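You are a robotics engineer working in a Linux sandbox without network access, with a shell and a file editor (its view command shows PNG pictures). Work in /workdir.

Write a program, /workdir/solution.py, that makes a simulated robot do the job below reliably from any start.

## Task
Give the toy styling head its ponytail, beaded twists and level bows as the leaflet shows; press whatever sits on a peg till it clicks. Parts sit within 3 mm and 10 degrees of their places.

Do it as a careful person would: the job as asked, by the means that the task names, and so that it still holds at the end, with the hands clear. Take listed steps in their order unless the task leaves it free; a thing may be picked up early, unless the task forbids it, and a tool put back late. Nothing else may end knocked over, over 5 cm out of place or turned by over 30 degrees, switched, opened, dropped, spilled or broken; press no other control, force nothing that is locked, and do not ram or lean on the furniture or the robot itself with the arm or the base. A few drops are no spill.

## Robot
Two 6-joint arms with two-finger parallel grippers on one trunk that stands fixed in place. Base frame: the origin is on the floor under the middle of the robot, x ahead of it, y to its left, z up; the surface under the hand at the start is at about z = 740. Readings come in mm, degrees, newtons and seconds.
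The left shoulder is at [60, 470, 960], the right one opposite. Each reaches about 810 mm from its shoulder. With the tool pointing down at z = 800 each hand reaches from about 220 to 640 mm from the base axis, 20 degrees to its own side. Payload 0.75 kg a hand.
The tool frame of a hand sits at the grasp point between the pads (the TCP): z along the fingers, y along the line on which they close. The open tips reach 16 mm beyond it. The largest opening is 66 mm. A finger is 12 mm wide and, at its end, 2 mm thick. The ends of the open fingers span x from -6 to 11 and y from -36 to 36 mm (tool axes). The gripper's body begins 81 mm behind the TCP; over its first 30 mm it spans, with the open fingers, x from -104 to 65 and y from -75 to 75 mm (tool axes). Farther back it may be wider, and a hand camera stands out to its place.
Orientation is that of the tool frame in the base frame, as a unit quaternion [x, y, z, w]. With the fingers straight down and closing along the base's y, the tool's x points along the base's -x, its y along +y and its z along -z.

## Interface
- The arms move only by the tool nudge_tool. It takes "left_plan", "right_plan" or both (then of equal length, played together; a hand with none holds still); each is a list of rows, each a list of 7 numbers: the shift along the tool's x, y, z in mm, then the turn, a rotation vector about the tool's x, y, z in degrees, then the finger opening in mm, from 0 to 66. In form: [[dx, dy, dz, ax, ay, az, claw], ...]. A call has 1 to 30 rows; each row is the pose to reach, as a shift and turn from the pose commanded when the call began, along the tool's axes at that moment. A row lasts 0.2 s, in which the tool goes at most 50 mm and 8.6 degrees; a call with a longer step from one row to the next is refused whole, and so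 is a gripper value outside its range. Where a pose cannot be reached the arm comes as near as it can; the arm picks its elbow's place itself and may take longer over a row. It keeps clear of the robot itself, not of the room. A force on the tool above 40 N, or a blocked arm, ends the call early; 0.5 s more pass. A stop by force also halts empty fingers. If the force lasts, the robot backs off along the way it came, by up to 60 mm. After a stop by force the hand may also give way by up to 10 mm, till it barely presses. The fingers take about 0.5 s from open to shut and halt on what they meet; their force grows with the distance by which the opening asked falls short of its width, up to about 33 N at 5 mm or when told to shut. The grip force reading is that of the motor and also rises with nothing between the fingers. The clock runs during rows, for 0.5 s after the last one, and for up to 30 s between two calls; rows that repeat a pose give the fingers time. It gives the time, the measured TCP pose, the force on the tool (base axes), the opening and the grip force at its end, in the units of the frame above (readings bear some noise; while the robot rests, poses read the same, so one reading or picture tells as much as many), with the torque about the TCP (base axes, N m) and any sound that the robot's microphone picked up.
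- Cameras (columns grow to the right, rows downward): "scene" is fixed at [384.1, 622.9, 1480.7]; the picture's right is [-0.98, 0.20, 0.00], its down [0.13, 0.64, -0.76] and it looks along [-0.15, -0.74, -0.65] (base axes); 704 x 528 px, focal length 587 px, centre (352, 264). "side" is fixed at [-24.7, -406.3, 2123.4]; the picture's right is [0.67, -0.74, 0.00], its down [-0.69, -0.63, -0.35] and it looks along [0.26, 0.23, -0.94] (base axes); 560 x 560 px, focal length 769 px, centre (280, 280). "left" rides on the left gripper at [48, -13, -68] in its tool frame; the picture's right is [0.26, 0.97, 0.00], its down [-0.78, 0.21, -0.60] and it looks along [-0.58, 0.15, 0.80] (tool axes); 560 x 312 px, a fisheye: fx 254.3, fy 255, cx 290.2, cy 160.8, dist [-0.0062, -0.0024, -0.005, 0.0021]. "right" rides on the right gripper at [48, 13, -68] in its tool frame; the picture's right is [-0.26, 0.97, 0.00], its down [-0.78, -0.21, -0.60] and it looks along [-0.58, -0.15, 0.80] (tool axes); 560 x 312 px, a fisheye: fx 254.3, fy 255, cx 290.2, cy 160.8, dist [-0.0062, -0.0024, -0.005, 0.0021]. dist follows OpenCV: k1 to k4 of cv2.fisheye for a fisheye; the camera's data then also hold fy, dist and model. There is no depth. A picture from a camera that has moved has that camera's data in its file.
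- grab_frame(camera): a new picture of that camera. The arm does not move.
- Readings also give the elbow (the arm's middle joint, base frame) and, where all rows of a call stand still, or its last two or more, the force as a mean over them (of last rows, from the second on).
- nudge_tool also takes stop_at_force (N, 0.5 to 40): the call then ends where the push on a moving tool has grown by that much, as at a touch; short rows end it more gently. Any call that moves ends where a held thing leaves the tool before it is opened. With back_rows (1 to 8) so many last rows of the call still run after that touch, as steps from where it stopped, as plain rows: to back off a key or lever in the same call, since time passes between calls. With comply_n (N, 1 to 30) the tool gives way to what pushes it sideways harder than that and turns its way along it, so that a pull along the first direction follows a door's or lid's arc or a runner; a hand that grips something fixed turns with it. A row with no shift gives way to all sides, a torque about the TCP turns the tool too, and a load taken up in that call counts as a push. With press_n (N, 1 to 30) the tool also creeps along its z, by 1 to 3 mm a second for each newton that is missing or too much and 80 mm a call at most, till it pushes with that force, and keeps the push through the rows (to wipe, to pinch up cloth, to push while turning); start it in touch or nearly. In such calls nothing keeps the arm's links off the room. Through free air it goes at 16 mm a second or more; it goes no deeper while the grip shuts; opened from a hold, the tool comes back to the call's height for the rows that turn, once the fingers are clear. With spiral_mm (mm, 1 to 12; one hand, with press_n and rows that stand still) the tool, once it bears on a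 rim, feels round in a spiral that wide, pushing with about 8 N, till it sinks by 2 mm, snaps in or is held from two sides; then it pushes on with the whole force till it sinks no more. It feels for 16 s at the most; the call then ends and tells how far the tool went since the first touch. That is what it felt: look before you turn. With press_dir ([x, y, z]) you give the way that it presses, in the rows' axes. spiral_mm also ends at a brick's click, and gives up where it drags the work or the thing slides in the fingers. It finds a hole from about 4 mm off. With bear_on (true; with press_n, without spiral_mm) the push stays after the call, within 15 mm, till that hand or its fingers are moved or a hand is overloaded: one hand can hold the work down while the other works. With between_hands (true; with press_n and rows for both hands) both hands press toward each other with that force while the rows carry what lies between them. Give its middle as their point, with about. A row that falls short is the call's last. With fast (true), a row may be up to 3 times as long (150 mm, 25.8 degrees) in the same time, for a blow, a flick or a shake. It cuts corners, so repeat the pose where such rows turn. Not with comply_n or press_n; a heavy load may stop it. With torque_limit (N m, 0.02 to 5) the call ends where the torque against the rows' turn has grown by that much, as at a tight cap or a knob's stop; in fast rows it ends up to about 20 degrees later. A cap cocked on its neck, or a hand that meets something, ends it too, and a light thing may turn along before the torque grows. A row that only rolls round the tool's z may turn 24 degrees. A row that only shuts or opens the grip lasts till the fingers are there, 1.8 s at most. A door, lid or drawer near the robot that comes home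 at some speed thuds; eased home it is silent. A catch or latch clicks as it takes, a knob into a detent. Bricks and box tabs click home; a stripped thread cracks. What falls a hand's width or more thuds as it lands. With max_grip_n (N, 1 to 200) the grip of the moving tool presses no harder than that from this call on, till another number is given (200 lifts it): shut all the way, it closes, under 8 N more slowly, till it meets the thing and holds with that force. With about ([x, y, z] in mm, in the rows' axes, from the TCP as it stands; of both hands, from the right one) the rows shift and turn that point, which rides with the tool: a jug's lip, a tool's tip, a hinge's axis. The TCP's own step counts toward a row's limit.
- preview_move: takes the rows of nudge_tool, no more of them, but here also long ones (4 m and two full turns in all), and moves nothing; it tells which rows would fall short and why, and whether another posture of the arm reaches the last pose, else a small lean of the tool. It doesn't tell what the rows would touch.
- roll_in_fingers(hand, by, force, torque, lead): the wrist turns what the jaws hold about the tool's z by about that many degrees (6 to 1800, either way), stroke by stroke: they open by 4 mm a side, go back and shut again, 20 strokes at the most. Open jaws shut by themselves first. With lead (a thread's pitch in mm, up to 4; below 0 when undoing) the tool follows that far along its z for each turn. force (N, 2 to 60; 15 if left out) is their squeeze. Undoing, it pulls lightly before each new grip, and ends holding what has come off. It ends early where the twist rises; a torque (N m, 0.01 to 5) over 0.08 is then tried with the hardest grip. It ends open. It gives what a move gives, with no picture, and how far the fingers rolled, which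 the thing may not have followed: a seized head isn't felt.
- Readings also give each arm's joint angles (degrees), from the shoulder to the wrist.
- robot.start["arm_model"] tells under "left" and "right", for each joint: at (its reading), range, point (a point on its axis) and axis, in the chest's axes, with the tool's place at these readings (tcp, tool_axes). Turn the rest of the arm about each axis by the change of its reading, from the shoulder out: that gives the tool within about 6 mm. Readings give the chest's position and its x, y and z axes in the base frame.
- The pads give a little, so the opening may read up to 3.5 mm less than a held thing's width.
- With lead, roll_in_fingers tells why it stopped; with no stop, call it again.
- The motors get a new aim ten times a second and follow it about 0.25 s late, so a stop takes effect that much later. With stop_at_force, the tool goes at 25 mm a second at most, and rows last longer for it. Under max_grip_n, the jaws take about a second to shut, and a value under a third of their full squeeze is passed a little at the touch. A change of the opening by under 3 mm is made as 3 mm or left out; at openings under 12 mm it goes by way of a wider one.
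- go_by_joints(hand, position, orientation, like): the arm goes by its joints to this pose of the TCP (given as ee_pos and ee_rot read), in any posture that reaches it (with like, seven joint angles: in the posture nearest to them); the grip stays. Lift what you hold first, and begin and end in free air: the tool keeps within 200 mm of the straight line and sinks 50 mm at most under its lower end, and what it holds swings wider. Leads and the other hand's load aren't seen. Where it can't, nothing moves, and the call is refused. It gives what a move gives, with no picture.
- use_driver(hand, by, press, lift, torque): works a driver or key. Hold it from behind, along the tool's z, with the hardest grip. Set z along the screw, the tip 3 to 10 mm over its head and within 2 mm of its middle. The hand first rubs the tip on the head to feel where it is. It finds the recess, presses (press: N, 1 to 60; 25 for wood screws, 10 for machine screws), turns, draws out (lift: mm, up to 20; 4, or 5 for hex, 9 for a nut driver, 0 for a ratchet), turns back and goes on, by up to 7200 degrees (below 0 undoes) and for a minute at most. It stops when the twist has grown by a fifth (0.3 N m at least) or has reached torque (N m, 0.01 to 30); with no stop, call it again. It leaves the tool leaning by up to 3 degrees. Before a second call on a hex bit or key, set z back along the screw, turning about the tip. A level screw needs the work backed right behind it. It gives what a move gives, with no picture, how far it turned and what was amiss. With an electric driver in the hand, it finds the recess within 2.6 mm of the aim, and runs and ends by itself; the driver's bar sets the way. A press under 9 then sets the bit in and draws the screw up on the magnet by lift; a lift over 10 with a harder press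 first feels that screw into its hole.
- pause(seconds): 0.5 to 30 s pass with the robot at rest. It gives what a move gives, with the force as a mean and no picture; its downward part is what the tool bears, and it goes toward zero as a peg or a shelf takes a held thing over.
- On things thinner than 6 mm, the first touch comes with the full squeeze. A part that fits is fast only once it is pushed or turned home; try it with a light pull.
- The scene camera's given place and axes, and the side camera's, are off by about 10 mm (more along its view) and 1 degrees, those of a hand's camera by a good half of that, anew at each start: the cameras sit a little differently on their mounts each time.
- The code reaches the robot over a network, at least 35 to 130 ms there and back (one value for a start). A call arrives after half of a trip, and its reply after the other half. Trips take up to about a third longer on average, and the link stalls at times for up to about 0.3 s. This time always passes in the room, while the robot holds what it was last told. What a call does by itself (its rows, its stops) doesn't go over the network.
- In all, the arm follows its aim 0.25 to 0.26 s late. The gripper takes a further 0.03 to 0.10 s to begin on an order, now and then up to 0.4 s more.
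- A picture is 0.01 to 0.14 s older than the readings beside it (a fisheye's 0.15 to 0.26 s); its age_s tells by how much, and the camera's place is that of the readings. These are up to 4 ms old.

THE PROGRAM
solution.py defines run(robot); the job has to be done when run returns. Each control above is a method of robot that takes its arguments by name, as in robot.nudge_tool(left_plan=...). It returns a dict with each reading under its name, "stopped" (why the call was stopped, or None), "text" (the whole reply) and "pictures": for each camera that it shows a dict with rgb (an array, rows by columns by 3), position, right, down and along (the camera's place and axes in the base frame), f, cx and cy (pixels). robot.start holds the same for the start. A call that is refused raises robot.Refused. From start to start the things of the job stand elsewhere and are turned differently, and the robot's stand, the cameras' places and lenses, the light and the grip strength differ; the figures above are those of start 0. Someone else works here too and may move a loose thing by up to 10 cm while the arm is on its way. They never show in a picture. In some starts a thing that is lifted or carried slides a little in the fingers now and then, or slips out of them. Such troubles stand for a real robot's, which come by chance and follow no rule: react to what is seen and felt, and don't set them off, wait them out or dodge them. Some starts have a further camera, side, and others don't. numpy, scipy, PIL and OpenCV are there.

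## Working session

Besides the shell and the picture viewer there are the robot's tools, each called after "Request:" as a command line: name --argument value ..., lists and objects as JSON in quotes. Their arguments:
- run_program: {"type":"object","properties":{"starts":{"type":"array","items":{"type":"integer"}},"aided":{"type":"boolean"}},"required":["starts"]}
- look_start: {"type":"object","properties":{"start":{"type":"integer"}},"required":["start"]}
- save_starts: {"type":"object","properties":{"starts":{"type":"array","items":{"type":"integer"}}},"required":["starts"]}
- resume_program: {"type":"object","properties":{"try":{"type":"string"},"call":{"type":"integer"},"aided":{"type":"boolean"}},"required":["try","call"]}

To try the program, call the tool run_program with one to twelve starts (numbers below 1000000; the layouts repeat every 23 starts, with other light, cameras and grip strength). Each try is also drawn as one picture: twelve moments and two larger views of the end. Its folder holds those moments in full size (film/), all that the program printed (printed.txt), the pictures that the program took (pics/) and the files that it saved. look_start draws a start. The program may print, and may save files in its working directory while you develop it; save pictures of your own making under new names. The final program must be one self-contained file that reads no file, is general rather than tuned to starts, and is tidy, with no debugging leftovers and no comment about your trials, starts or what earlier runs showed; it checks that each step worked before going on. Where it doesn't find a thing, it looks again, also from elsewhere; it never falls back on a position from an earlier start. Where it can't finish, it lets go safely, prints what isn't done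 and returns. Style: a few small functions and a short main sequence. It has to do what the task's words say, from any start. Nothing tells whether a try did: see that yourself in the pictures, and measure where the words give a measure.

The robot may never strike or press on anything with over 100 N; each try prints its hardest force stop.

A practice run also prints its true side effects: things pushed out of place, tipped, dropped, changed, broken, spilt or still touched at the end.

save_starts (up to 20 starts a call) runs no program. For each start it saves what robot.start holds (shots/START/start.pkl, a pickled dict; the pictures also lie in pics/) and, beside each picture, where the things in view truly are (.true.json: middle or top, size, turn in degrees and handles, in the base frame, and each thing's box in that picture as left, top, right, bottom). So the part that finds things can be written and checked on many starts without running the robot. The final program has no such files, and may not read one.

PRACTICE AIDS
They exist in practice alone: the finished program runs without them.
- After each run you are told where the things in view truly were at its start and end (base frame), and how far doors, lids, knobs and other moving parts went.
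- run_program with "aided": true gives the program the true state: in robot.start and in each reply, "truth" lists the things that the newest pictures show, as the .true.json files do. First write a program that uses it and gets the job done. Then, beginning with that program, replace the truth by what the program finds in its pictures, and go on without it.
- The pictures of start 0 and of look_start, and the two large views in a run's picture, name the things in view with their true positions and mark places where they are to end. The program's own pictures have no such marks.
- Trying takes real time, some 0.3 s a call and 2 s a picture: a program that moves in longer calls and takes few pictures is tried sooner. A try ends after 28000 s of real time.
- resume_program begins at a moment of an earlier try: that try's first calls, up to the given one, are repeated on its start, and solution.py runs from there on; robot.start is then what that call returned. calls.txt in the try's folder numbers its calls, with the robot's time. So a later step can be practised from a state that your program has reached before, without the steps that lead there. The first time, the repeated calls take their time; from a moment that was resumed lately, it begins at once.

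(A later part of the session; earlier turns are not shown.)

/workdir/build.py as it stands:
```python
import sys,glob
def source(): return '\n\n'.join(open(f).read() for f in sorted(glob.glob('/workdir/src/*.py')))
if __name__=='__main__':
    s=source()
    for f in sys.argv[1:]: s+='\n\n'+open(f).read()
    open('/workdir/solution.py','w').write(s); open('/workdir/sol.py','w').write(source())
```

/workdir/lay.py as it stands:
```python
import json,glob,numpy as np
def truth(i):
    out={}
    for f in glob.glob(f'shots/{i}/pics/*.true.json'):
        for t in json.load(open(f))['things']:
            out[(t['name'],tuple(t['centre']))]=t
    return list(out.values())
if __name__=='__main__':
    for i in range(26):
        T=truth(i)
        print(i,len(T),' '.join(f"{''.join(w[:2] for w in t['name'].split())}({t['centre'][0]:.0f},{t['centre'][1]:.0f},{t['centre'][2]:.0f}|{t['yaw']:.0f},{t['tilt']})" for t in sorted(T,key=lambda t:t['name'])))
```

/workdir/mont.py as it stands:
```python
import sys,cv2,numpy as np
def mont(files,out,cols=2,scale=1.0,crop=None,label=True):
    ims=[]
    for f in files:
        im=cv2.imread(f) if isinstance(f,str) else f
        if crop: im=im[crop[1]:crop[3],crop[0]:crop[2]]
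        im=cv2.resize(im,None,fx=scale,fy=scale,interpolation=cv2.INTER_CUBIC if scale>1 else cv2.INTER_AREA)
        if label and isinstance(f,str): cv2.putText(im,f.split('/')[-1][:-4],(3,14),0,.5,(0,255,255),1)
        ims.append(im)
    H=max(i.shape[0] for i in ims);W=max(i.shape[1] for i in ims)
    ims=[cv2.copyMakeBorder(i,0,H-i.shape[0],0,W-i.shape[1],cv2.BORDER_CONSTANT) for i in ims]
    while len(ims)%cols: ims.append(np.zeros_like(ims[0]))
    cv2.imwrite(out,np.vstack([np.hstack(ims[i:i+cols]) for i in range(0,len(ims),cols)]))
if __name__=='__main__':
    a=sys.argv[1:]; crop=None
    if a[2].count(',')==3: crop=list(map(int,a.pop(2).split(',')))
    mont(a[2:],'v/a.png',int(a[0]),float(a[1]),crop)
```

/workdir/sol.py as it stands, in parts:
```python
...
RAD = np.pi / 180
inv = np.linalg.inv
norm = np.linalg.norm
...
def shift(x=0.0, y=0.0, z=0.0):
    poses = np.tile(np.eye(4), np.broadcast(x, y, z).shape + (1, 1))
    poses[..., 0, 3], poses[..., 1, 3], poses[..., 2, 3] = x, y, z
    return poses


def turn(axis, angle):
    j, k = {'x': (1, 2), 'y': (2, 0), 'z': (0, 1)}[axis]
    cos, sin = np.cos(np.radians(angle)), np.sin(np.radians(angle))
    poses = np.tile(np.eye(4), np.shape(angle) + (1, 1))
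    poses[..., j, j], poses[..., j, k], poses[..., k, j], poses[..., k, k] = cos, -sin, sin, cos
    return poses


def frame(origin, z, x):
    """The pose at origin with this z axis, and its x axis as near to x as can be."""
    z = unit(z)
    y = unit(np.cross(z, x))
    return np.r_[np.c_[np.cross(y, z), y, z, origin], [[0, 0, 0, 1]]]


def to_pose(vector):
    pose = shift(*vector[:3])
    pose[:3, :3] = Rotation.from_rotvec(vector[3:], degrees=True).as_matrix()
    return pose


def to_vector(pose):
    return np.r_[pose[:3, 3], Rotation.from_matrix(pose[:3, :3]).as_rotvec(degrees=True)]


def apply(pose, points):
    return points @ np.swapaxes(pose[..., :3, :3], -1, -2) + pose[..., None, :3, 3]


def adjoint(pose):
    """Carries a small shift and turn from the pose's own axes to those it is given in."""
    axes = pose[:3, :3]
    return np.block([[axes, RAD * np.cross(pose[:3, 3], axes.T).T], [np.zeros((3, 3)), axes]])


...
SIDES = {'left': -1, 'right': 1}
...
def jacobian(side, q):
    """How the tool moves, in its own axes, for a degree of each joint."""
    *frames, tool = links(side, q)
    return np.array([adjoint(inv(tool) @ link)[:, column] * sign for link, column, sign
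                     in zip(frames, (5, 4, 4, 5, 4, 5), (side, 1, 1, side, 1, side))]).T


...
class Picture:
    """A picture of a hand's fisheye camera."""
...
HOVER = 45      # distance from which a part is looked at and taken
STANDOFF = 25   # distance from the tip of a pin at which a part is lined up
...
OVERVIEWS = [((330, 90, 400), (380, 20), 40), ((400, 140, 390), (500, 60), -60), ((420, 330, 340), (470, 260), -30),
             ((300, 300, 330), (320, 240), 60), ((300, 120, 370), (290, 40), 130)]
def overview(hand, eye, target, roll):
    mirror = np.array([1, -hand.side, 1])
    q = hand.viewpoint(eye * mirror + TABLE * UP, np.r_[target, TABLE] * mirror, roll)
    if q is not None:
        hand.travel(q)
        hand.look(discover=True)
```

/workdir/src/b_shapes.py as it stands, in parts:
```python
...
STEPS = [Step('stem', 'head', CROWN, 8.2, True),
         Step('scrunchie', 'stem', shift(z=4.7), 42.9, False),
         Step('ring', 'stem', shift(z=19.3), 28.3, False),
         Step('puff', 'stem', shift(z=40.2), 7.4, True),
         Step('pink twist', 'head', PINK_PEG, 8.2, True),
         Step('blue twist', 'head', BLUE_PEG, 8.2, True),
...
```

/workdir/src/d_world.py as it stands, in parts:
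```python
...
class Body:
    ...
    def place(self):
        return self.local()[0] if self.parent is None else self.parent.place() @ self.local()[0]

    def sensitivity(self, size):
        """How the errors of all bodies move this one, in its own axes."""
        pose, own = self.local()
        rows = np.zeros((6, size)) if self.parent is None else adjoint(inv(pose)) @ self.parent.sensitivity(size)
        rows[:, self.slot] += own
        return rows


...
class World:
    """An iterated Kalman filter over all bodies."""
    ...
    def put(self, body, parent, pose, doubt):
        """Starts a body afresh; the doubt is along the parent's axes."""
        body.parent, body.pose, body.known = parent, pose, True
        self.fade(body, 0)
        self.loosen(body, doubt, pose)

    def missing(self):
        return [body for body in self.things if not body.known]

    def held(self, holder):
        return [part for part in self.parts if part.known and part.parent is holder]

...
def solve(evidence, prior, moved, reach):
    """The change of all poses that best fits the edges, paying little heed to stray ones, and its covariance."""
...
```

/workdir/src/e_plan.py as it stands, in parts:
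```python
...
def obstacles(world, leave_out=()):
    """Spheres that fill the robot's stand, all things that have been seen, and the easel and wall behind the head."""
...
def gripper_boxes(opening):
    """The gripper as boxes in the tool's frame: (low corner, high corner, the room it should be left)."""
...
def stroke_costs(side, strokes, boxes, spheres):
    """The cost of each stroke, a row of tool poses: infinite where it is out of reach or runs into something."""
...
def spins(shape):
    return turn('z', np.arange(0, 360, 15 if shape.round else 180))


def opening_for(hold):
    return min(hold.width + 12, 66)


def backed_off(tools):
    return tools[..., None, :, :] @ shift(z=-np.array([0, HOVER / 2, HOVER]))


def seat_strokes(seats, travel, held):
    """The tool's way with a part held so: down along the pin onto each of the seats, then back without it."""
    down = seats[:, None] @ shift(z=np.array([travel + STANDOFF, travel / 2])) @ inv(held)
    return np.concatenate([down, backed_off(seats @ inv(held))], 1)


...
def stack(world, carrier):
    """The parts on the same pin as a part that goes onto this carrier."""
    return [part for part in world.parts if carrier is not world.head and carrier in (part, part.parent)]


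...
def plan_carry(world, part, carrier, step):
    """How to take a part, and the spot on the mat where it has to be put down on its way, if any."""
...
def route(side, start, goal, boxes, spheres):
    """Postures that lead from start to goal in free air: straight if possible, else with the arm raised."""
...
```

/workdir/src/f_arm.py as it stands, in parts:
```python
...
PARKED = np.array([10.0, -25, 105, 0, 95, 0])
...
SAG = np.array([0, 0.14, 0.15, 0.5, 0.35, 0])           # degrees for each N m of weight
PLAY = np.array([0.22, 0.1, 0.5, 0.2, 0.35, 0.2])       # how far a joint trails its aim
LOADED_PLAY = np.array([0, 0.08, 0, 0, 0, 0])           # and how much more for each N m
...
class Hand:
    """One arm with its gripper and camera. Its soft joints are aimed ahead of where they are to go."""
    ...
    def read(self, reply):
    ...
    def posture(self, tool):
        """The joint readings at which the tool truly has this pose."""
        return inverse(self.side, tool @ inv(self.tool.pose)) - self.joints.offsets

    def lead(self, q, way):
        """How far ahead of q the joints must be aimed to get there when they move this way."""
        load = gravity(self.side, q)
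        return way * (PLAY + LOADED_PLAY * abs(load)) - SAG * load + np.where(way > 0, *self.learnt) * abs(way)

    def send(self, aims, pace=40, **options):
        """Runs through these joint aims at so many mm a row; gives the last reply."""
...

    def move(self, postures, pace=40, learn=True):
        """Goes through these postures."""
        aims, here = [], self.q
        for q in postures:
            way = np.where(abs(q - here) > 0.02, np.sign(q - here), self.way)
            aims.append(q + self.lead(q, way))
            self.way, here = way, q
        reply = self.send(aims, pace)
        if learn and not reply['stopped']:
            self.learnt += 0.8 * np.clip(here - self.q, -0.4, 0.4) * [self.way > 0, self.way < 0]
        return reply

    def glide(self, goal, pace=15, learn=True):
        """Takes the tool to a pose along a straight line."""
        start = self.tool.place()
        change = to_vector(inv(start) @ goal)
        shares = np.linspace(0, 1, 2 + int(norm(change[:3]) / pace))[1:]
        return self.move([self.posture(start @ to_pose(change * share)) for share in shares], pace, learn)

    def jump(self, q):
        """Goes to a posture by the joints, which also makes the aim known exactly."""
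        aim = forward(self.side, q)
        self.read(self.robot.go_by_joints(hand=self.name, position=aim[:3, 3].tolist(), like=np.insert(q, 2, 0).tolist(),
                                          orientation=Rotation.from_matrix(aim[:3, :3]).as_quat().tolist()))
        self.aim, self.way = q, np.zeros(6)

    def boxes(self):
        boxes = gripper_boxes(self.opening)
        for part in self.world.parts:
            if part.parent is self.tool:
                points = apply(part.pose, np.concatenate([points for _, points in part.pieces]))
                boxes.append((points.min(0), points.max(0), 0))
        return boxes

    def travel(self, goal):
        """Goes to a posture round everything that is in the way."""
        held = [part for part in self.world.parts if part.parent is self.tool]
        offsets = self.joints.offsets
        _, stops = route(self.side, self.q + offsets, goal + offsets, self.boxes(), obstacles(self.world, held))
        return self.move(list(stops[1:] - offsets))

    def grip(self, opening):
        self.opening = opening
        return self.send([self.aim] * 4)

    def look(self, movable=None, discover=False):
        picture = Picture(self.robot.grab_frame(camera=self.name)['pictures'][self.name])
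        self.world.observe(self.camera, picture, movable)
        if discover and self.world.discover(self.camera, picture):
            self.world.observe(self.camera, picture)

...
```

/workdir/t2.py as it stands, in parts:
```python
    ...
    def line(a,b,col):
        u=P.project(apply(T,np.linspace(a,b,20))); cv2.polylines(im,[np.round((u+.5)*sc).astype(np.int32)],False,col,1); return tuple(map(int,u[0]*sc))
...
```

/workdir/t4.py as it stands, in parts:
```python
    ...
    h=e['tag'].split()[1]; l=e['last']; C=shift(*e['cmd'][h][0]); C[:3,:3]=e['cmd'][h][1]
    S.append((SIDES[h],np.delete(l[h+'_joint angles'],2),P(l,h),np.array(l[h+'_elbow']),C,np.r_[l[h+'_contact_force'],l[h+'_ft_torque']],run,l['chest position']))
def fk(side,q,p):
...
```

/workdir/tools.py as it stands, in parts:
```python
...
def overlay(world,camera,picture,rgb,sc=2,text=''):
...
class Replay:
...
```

```bash
cd /workdir && python3 - <<'E'
s=open('src/f_arm.py').read()
old=s[s.index("    def move(self"):s.index("    def jump(")]
new='''    def move(self, postures, pace=40, learn=True):
        """Goes through these postures."""
        aims, here = [self.aim], self.q
        for q in postures:
            moving = abs(q - here) > 0.02
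            self.way = np.where(moving, np.sign(q - here), self.way)
            aims.append(np.where(moving, q + self.lead(q, self.way), aims[-1]))
            here = q
        moved = aims[-1] != self.aim
        reply = self.send(aims[1:], pace)
        if learn and not reply['stopped']:
            self.learnt += 0.6 * np.clip(here - self.q, -0.4, 0.4) * moved * [self.way > 0, self.way < 0]
        return reply

    def glide(self, goal, pace=15, learn=True):
        """Takes the tool to a pose along a straight line."""
        start = self.tool.place()
        change = to_vector(inv(start) @ goal)
        shares = np.linspace(0, 1, 2 + int(norm(change[:3]) / pace))[1:]
        return self.move([self.posture(start @ to_pose(change * share)) for share in shares], pace, learn)

    def trim(self, goal, focus, tolerance):
        """Mends what a frame in the hand still lacks of its goal, with as few and as light joints as will do."""
        for _ in range(4):
            miss = to_vector(inv(self.tool.place() @ focus) @ goal) / tolerance
            rows = adjoint(inv(focus)) @ jacobian(self.side, self.q) / tolerance[:, None]
            mends = []
            for used in product((0, 1), repeat=6):
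                change = np.linalg.solve((rows * used).T @ (rows * used) + np.eye(6) / 4, (rows * used).T @ miss)
                jitter = np.where(change * self.way > 0, 0.06, 0.12) * used
                mends.append((norm(miss - rows @ change) ** 2 + norm(rows * jitter) ** 2 + 0.1 * sum(used), change))
            cost, change = min(mends, key=lambda mend: mend[0])
            print('   trim', (miss * tolerance).round(2), change.round(2))
            if cost > mends[0][0] - 0.7:
                return
            aim = np.where(change * self.way >= 0, self.aim + change,
                           self.q + change + self.lead(self.q, np.sign(change)))
            self.way = np.where(change == 0, self.way, np.sign(change))
            self.send([aim])

    def push(self, focus, forces):
        """Presses a frame in the hand along its -z with rising force."""
        rows = adjoint(inv(focus)) @ jacobian(self.side, self.q)
        torque = -rows[2] / 1000 / RAD
        start = self.aim
        for force in forces:
            reply = self.send([start + GIVE * torque * force], 2)
            print('   push', force, to_vector(inv(self.goal) @ self.tool.place() @ focus).round(2), np.round(reply[self.name + '_contact_force'] @ (self.tool.place() @ focus)[:3, :3]))
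            if 'click' in reply['text'] or reply['stopped']:
                break
        self.send([start], 2)
        return 'click' in reply['text']

'''
s=s.replace(old,new)
s=s.replace("PLAY = np.array([0.22","GIVE = np.array([0.15, 0.14, 0.15, 0.5, 0.35, 1])       # degrees for each N m of push\nPLAY = np.array([0.22")
s=s.replace('''        for part in self.world.parts:
            if part.parent is self.tool:
                points = apply(part.pose, np.concatenate([points for _, points in part.pieces]))
                boxes.append((points.min(0), points.max(0), 0))
''','''        for part in self.world.held(self.tool):
            points = apply(part.pose, np.concatenate([points for _, points in part.pieces]))
            boxes.append((points.min(0), points.max(0), 0))
''')
s=s.replace('''        held = [part for part in self.world.parts if part.parent is self.tool]
        offsets = self.joints.offsets
        _, stops = route(''','''        held, offsets = self.world.held(self.tool), self.joints.offsets
        room, stops = route(''')
s=s.replace("        return self.move(list(stops[1:] - offsets))","        if room < 0: print('   route', room.round(1))\n        return self.move(list(stops[1:] - offsets))")
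open('src/f_arm.py','w').write(s)
E
cat > x3.py <<'E'
MOVED=[25,25,0,0,0,15]; SLID=[3,0.3,3,1,8,1]
def rel(world,a,b):
    n=len(world.covariance); T=inv(a.place())@b.place(); R=b.sensitivity(n)-adjoint(inv(T))@a.sensitivity(n)
    return np.sqrt(np.diag(R@world.covariance@R.T)).round(2)
def pick(hand, part, take):
    world=hand.world
    hand.opening=opening_for(take.hold)
    goal=lambda back: part.place()@take.tool@shift(z=-back)
    hand.travel(hand.posture(goal(HOVER)))
    hand.look(movable=(part,MOVED)); print('  hover fit',part.fit)
    hand.glide(goal(22)); hand.look()
    hand.glide(goal(2))
    hand.trim(goal(0),np.eye(4),np.array([.8,1.5,.6,2,2,2]))
    hand.look(); print('  at',to_vector(inv(hand.tool.place())@goal(0)).round(1),rel(world,hand.tool,part))
    hand.grip(0); print('  gap',hand.gap,take.hold.width)
    centre=inv(hand.tool.place())@part.place()@turn('z',take.hold.spin)@shift(z=take.hold.height)
    axis=centre[:3,2]*[1,0,1]
    x=np.cross([0,1,0],axis); x*=np.sign(x@centre[:3,0])
    world.put(part,hand.tool,frame(centre[:3,3]*[1,0,1],axis,x)@shift(z=-take.hold.height)@turn('z',-take.hold.spin),[1,.4,1,1,3,1])
    p0=part.pose
    hand.glide(hand.tool.place()@shift(z=-HOVER))
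    hand.look(movable=(part,SLID)); print('  held',part.fit,to_vector(part.pose)[:3].round(1),to_vector(inv(p0)@part.pose).round(1),rel(world,hand.tool,part))
def mount(hand,part,carrier,step,opening):
    world=hand.world
    seats=carrier.place()@step.seat@spins(part.shape)
    costs=stroke_costs(hand.side,seat_strokes(seats,step.travel,part.pose),gripper_boxes(opening),obstacles(world,[part]+stack(world,carrier)))
    seat=step.seat@spins(part.shape)[costs.argmin()]; print('  seat cost',costs.min())
    at=lambda h: carrier.place()@seat@shift(z=h)
    tool=lambda h: at(h)@inv(part.pose)
    def show(t,h): print('  ',t,to_vector(inv(at(h))@part.place()).round(2),rel(world,carrier,part),'fit',part.fit and round(part.fit,2),carrier.fit and round(carrier.fit,2))
    hand.travel(hand.posture(tool(step.travel+STANDOFF)))
    hand.look(movable=(part,SLID)); show('standoff',step.travel+STANDOFF)
    hand.glide(tool(step.travel+10)); hand.look(); show('near',step.travel+10)
    hand.glide(tool(step.travel+2)); hand.look(); show('over',step.travel+2)
    hand.trim(at(step.travel+1.5),part.pose,np.array([.25,.25,1,1.5,1.5,3]))
    r=hand.glide(tool(0),5,False); hand.goal=at(0); print('   down',to_vector(inv(at(0))@part.place()).round(2),np.round(r[hand.name+'_contact_force']@at(0)[:3,:3]))
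    if step.clicks and 'click' not in r['text']: print('  clicked',hand.push(part.pose,[4,8,12,16,20,25,30]))
    hand.look(movable=(part,SLID)); show('seated',0)
    hand.grip(opening)
    world.put(part,carrier,seat,[.3,.3,1,1,1,1])
    hand.glide(hand.tool.place()@shift(z=-HOVER))
    hand.look(movable=(part,[3,3,8,5,5,5])); print('  left',part.fit,to_vector(inv(seat)@part.pose).round(1))
def put_down(hand,part,spot,opening):
    world=hand.world
    spots=spot@spins(part.shape)
    costs=stroke_costs(hand.side,backed_off(spots@inv(part.pose)),gripper_boxes(opening),obstacles(world,[part]))
    spot=spots[costs.argmin()]; print('  spot cost',costs.min())
    goal=lambda back: spot@inv(part.pose)@shift(z=-back)
    hand.travel(hand.posture(goal(HOVER))); hand.look(movable=(part,SLID))
    hand.glide(goal(3)); hand.glide(goal(0),learn=False)
    pose=part.place(); hand.grip(opening)
    world.put(part,None,spot,[3,3,.2,.2,.2,8 if part.shape.lies or not part.shape.round else .1])
    hand.glide(hand.tool.place()@shift(z=-HOVER)); hand.look(movable=(part,MOVED)); print('  put',part.fit,to_vector(inv(spot)@part.pose).round(1))
def run(robot):
    world=World(); hands={n:Hand(robot,world,n) for n in SIDES}
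    for h in hands.values(): h.jump(PARKED)
    for h in hands.values():
        for v in OVERVIEWS: overview(h,*v)
        if h.name=='left': h.travel(PARKED)
    last=h
    print([b.name for b in world.missing()])
    for step in STEPS[:NSTEP]:
        carrier=next(b for b in world.things if b.name==step.onto)
        for k in range(3):
            (take,spot),part=min(((plan_carry(world,p,carrier,step),p) for p in world.parts if p.name==step.part and p.parent is None),key=lambda x:x[0][0].cost)
            print(step.part,take.hand,round(take.cost,1),'tilt',round(np.degrees(np.arccos(-take.tool[2,2]))*np.sign(take.tool[2,0])),'relay' if spot is not None else '','call',robot.n)
            hand=hands[take.hand]
            if last is not hand: last.travel(PARKED)
            last=hand
            pick(hand,part,take)
            if spot is None: mount(hand,part,carrier,step,opening_for(take.hold)); break
            put_down(hand,part,spot,opening_for(take.hold))
    last.travel(PARKED)
    return world
NSTEP=4
E
python3 build.py x3.py dev.py
```

```text
(no output)
```

Request:
run_program --starts '[9]'

```text
start 9: the program ran to its end; ended at 226 s after 148 calls; force stops 0; side effects: none; picture: runs/010_start9/film.png
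truly, at the start (base frame, mm): pink toy scrunchie middle [308.0, -275.0, 747.0], turned 100.0 degrees; yellow ponytail ring middle [261.0, -18.0, 746.0], turned 153.0 degrees; white hair bead middle [552.0, -201.0, 748.0], turned 171.0 degrees; purple hair bead middle [296.0, 40.0, 748.0], turned -74.0 degrees; white hair bead middle [498.0, -200.0, 748.0], turned 146.0 degrees; purple hair bead middle [304.0, -109.0, 748.0], turned -65.0 degrees; ponytail stem middle [523.0, 100.0, 751.0], turned 143.0 degrees; curly hair puff middle [406.0, -327.0, 763.0], turned 130.0 degrees; pink banded hair twist middle [527.0, -266.0, 750.0], turned 101.0 degrees; pink ball bobble middle [561.0, 166.0, 751.0], turned -109.0 degrees; blue banded hair twist middle [529.0, -387.0, 750.0], turned 11.0 degrees; blue ball bobble middle [340.0, -180.0, 751.0], turned -169.0 degrees; green toy bow middle [384.0, -234.0, 748.0], turned -77.0 degrees; green toy bow middle [322.0, -345.0, 748.0], turned -128.0 degrees
truly, at the end (base frame, mm): pink toy scrunchie middle [420.0, -101.0, 910.0], turned -3.0 degrees; yellow ponytail ring middle [232.0, 55.0, 746.0], turned 150.0 degrees; white hair bead middle [552.0, -201.0, 748.0], turned 171.0 degrees; purple hair bead middle [296.0, 40.0, 748.0], turned -74.0 degrees; white hair bead middle [498.0, -200.0, 748.0], turned 146.0 degrees; purple hair bead middle [304.0, -109.0, 748.0], turned -65.0 degrees; curly hair puff middle [417.0, -103.0, 942.0], turned 41.0 degrees; pink banded hair twist middle [527.0, -266.0, 750.0], turned 101.0 degrees; pink ball bobble middle [561.0, 166.0, 751.0], turned -109.0 degrees; blue banded hair twist middle [529.0, -387.0, 750.0], turned 11.0 degrees; blue ball bobble middle [340.0, -180.0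, 751.0], turned -169.0 degrees; green toy bow middle [384.0, -234.0, 748.0], turned -77.0 degrees; green toy bow middle [322.0, -345.0, 748.0], turned -128.0 degrees; floral chest drawer middle [398.0, 497.0, 780.0], turned -87.0 degrees; gold drawer knob middle [303.0, 517.0, 749.0], turned -90.0 degrees; floral chest drawer middle [398.0, 587.0, 780.0], turned -95.0 degrees
15 -0.14  0.32  0.  ]
  at [-0.9  0.8  0.1 -0.6 -0.5  0.3] [25.01 25.01  0.61  0.24  0.24 15.  ]
  gap 0.0 33.3
  held 0.0 [ 0.4  0.  18.8] [-0.  0.  0.  0.  0.  0.] [1.  0.4 1.  1.  3.  1. ]
  seat cost 0.23896730703011418
   standoff [ 1.36  1.32  1.08  0.24 -0.01  0.08] [1.67 1.39 1.5  1.41 3.16 1.42] fit 0.0 0.48
   near [-0.58 -0.45 -0.18  0.03  0.11 -0.07] [1.46 1.13 1.48 1.41 3.16 1.42] fit 0.0 None
   over [-0.78 -0.57  0.88  0.06  0.16  0.14] [1.38 1.03 1.47 1.41 3.16 1.42] fit 0.0 None
   trim [ 0.79  0.57 -1.38 -0.06 -0.16 -0.14] [ 0.    0.14  0.   -0.27  0.    0.  ]
   trim [ 0.61  0.63  0.04  0.04 -0.09 -0.12] [ 0.    0.    0.   -0.24  0.    0.  ]
   trim [-0.83 -0.64  2.86 -0.15  0.53 -0.2 ] [ 0.   -0.3   0.    0.31  0.    0.  ]
   trim [ 0.3   0.94 -0.75  0.01 -0.07 -0.33] [ 0.    0.    0.   -0.23 -0.13  0.  ]
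   down [ 1.68  0.8  -1.44  0.23 -0.32  0.07] [-0.  1.  5.]
   seated [ 1.32  0.81 -1.4   0.22 -0.28  0.14] [1.1  0.62 1.46 1.41 3.16 1.42] fit 0.0 0.21
  left 0.0 [0. 0. 0. 0. 0. 0.]
puff right 0.2 tilt 28  call 118
  hover fit 0.97241133
   trim [ 0.19 -0.21  1.94  0.09 -0.42 -0.15] [ 0.    0.    0.38  0.   -0.45  0.  ]
   trim [-0.1  -0.1   0.24  0.08 -0.43 -0.16] [0. 0. 0. 0. 0. 0.]
  at [ 0.1 -0.3  0.3  0.1 -0.4 -0.2] [0.2  0.22 0.43 0.25 0.23 0.2 ]
  gap 51.6 54
  held 0.9859219 [-6.5  0.1 22.6] [-0.1  0.1  0.2 -0.2 -0.1  0.1] [0.63 0.29 0.71 0.8  1.75 0.98]
  seat cost 0.16371114364197797
   standoff [ 1.15  2.    1.28  0.2   0.11 -0.32] [1.48 1.4  1.22 1.25 1.81 1.39] fit 0.99 None
   near [ 0.27 -0.3   0.03 -0.2   0.12  0.1 ] [1.22 1.14 1.17 1.24 1.68 1.38] fit 0.96 None
   over [-0.18  0.01 -0.28 -0.19 -0.02  0.25] [1.08 1.01 1.14 1.24 1.59 1.37] fit 0.97 None
   trim [ 0.18 -0.01 -0.22  0.19  0.02 -0.25] [0. 0. 0. 0. 0. 0.]
   down [ 0.83  0.4  -0.87  0.15 -0.22  0.1 ] [-1.  2.  3.]
   push 4 [ 0.62 -1.15 -4.07 -0.   -0.34  0.12] [0. 2. 3.]
   push 8 [ 1.58 -2.51 -9.05 -0.73 -0.75  0.07] [-1.  3.  3.]
   push 12 [  2.74  -4.29 -13.99  -1.38  -1.12   0.08] [ 2. -6.  0.]
   push 16 [  2.95  -4.39 -15.81  -1.59  -1.19   0.05] [0. 0. 3.]
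   push 20 [  3.21  -5.65 -20.84  -2.13  -1.47   0.14] [ 1. -1.  2.]
   push 25 [  5.48  -6.43 -23.84  -2.27  -1.96   0.25] [ 4. -9.  2.]
   push 30 [  5.61  -6.18 -23.98  -2.28  -1.8    0.27] [ 3. -7.  6.]
  clicked False
   seated [  1.3   -3.   -17.64  -1.83  -0.54   0.1 ] [0.67 0.58 1.11 1.23 1.5  1.36] fit 0.98 None
  left 0.5535857 [ 0.2  0.  -0.3  0.1  1.1 -0. ]
calls 148 real 204 cpu 12
```

```bash
cd /workdir && head -85 runs/010_start9/printed.txt | cut -c1-200; cat > t6.py <<'E'
from tools import *
import io,contextlib
# usage: t6.py script run first last [cols scale]  -> overlays of pictures with call numbers in range
exec(open(sys.argv[1]).read()); _l=Hand.look
def look(s,**k):
    _l(s,**k)
    if r.n>=int(sys.argv[3]): ims.append(overlay(s.world,s.camera,Picture(dict(r.log[r.n][2]['pictures'][s.name],rgb=r.rgb)),r.rgb,text=str(r.n)))
Hand.look=look
r=Replay(sys.argv[2],int(sys.argv[4])); ims=[]
try:
    with contextlib.redirect_stdout(io.StringIO()): run(r)
except End: pass
mont(ims,'v/a.png',int((sys.argv+[3])[5]),float((sys.argv+[.5,.5])[6]))
E
python3 t6.py x3.py 10 26 90
```

```text
[]
stem left 2.0 tilt 90  call 25
  hover fit 0.7902919
   trim [-0.96  1.13  1.94 -0.26  0.15 -0.01] [ 0.    0.21  0.    0.44 -0.64  0.  ]
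   trim [ 0.87 -2.43  0.93  0.62  0.42  0.46] [ 0.    0.    0.28 -0.3   0.    0.  ]
   trim [ 0.03 -0.15 -0.76  0.39 -0.03  0.45] [ 0.    0.   -0.19  0.    0.42  0.  ]
  at [-0.2 -0.5 -1.   0.3  0.   0.5] [0.56 0.31 0.4  0.29 0.23 0.26]
  gap 18.5 19.4
  held 0.6178621 [-15.2   0.4  10.3] [-0.5 -0.4  0.2 -0.  -0.3 -0.1] [0.62 0.25 0.52 0.59 1.92 0.99]
  seat cost 0.9357391383872466
   standoff [-1.19 -5.14  0.02 -1.01 -0.9  -0.6 ] [1.17 1.2  1.16 0.57 1.72 1.02] fit 0.57 None
   near [ 0.84  1.38  0.69 -0.31 -0.34 -0.06] [1.15 1.19 1.13 0.52 1.56 1.02] fit 0.64 None
   over [ 1.19  1.37 -0.06  0.1  -0.03  0.06] [1.15 1.18 1.12 0.49 1.45 1.01] fit 0.58 None
   trim [-1.2  -1.37 -0.44 -0.1   0.03 -0.06] [ 0.    0.    0.9  -1.89  0.    1.19]
   trim [-0.01 -0.32  0.55 -0.84  0.97  0.69] [0.   0.   0.   0.   0.   0.98]
   trim [ 0.09 -0.42  0.57  0.02  1.13  0.58] [ 0.    0.    0.   -0.24  0.    0.  ]
   trim [ 0.22 -0.46  0.52 -0.01  1.19  0.54] [ 0.    0.    0.   -0.26  0.    0.  ]
   down [ 1.09 -0.59  8.92 -0.44 -0.84  0.11] [-7. 10.  7.]
   push 4 [ 1.35 -0.82  8.8  -0.31 -0.94  0.2 ] [ 1. -2.  8.]
   push 8 [ 1.48 -0.92  8.85 -0.01 -1.22  0.08] [-4.  7. 12.]
   push 12 [ 1.5  -0.96  8.79  0.18 -1.23  0.07] [-2.  4. 13.]
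   push 16 [ 1.45 -0.98  8.75 -0.09 -1.17  0.12] [-2.  1. 16.]
   push 20 [ 1.51 -1.    8.64  0.09 -1.12  0.07] [-1.  1. 20.]
   push 25 [ 1.35 -1.18  8.83  0.02 -1.19  0.01] [ 2. -3. 22.]
   push 30 [ 1.4  -1.21  8.76  0.1  -1.25 -0.03] [-0.  0. 26.]
  clicked False
   seated [ 1.14 -1.19  9.15 -0.08 -1.49 -0.01] [1.15 1.18 1.11 0.46 1.35 1.01] fit 0.6 None
# 61 nudge_tool None ['heard: thud, thud']
  left 0.090434775 [ 0.  0.  0.  0.  0. -0.]
scrunchie right 0.3 tilt 20  call 62
  hover fit 1.0
   trim [-0.23 -0.52  2.54 -0.08  0.25  0.14] [ 0.    0.39  0.    0.   -0.22  0.  ]
   trim [ 0.32 -0.57 -0.39 -0.12  0.19  0.14] [0. 0. 0. 0. 0. 0.]
  at [ 0.1 -0.5 -0.3 -0.1  0.2  0.1] [0.2  0.2  0.41 0.25 0.24 0.22]
  gap 42.0 45.0
  held 1.0 [-0.6  0.  18.2] [ 0.1  0.  -0.  -0.1  0.3 -0.1] [0.33 0.24 0.8  0.94 2.12 1.  ]
  seat cost 0.16158545335320645
   standoff [-2.45  0.87  0.63 -0.19  0.08 -0.13] [1.37 1.36 1.3  1.36 2.03 1.42] fit 0.97 None
   near [-0.08  1.05  2.46  0.18  0.06 -0.02] [1.14 1.13 1.24 1.34 1.86 1.42] fit 1.0 None
   over [-0.29  0.97 -0.26  0.26  0.2   0.02] [0.96 0.95 1.2  1.32 1.74 1.41] fit 1.0 None
   trim [ 0.29 -0.97 -0.23 -0.26 -0.2  -0.02] [0.   0.   0.21 0.   0.   0.  ]
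   trim [ 0.92 -0.14  2.02 -0.14 -0.12 -0.26] [ 0.   -1.13  1.57  0.   -1.63  0.  ]
   trim [-0.36  0.97 -0.59 -1.13 -0.35  0.24] [ 0.    0.    0.    0.   -0.27  0.42]
   trim [-0.24  1.41 -0.01 -1.02 -0.54  0.6 ] [ 0.    0.    0.    0.   -0.37  0.  ]
   down [-0.18 -0.83 -0.85  0.25  0.09  0.35] [ 0. -1.  2.]
   seated [-0.38 -0.8  -0.64  0.34 -0.13  0.35] [0.38 0.35 1.15 1.3  1.66 1.41] fit 0.99 0.35
  left 1.0 [ -1.9  -2.6  -0.3  15.9 -11.3   0.9]
ring right 1.1 tilt 10  call 90
  hover fit 0.10241896
   trim [ 0.23  0.97  2.19 -0.31  0.11 -0.01] [ 0.    0.    0.46  0.36 -0.85  0.  ]
   trim [-0.73  0.22 -0.78  0.19 -0.09  0.06] [ 0.    0.   -0.16  0.    0.    0.  ]
   trim [ 0.48 -2.3  -0.54  0.55 -0.04  0.1 ] [ 0.    0.   -0.11 -0.42  0.7   0.  ]
   trim [ 0.   -0.5  -0.7   0.08 -0.2   0.05] [ 0.    0.   -0.15 -0.14  0.32  0.  ]
  at [-0.9  0.8  0.1 -0.6 -0.5  0.3] [25.01 25.01  0.61  0.24  0.24 15.  ]
  gap 0.0 33.3
  held 0.0 [ 0.4  0.  18.8] [-0.  0.  0.  0.  0.  0.] [1.  0.4 1.  1.  3.  1. ]
  seat cost 0.23896730703011418
   standoff [ 1.36  1.32  1.08  0.24 -0.01  0.08] [1.67 1.39 1.5  1.41 3.16 1.42] fit 0.0 0.48
   near [-0.58 -0.45 -0.18  0.03  0.11 -0.07] [1.46 1.13 1.48 1.41 3.16 1.42] fit 0.0 None
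   over [-0.78 -0.57  0.88  0.06  0.16  0.14] [1.38 1.03 1.47 1.41 3.16 1.42] fit 0.0 None
   trim [ 0.79  0.57 -1.38 -0.06 -0.16 -0.14] [ 0.    0.14  0.   -0.27  0.    0.  ]
   trim [ 0.61  0.63  0.04  0.04 -0.09 -0.12] [ 0.    0.    0.   -0.24  0.    0.  ]
   trim [-0.83 -0.64  2.86 -0.15  0.53 -0.2 ] [ 0.   -0.3   0.    0.31  0.    0.  ]
   trim [ 0.3   0.94 -0.75  0.01 -0.07 -0.33] [ 0.    0.    0.   -0.23 -0.13  0.  ]
   down [ 1.68  0.8  -1.44  0.23 -0.32  0.07] [-0.  1.  5.]
   seated [ 1.32  0.81 -1.4   0.22 -0.28  0.14] [1.1  0.62 1.46 1.41 3.16 1.42] fit 0.0 0.21
  left 0.0 [0. 0. 0. 0. 0. 0.]
puff right 0.2 tilt 28  call 118
  hover fit 0.97241133
   trim [ 0.19 -0.21  1.94  0.09 -0.42 -0.15] [ 0.    0.    0.38  0.   -0.45  0.  ]
   trim [-0.1  -0.1   0.24  0.08 -0.43 -0.16] [0. 0. 0. 0. 0. 0.]
  at [ 0.1 -0.3  0.3  0.1 -0.4 -0.2] [0.2  0.22 0.43 0.25 0.23 0.2 ]
  gap 51.6 54
  held 0.9859219 [-6.5  0.1 22.6] [-0.1  0.1  0.2 -0.2 -0.1  0.1] [0.63 0.29 0.71 0.8  1.75 0.98]
  seat cost 0.16371114364197797
   standoff [ 1.15  2.    1.28  0.2   0.11 -0.32] [1.48 1.4  1.22 1.25 1.81 1.39] fit 0.99 None
   near [ 0.27 -0.3   0.03 -0.2   0.12  0.1 ] [1.22 1.14 1.17 1.24 1.68 1.38] fit 0.96 None
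   over [-0.18  0.01 -0.28 -0.19 -0.02  0.25] [1.08 1.01 1.14 1.24 1.59 1.37] fit 0.97 None
   trim [ 0.18 -0.01 -0.22  0.19  0.02 -0.25] [0. 0. 0. 0. 0. 0.]
   down [ 0.83  0.4  -0.87  0.15 -0.22  0.1 ] [-1.  2.  3.]
   push 4 [ 0.62 -1.15 -4.07 -0.   -0.34  0.12] [0. 2. 3.]
   push 8 [ 1.58 -2.51 -9.05 -0.73 -0.75  0.07] [-1.  3.  3.]
   push 12 [  2.74  -4.29 -13.99  -1.38  -1.12   0.08] [ 2. -6.  0.]
   push 16 [  2.95  -4.39 -15.81  -1.59  -1.19   0.05] [0. 0. 3.]
   push 20 [  3.21  -5.65 -20.84  -2.13  -1.47   0.14] [ 1. -1.  2.]
```

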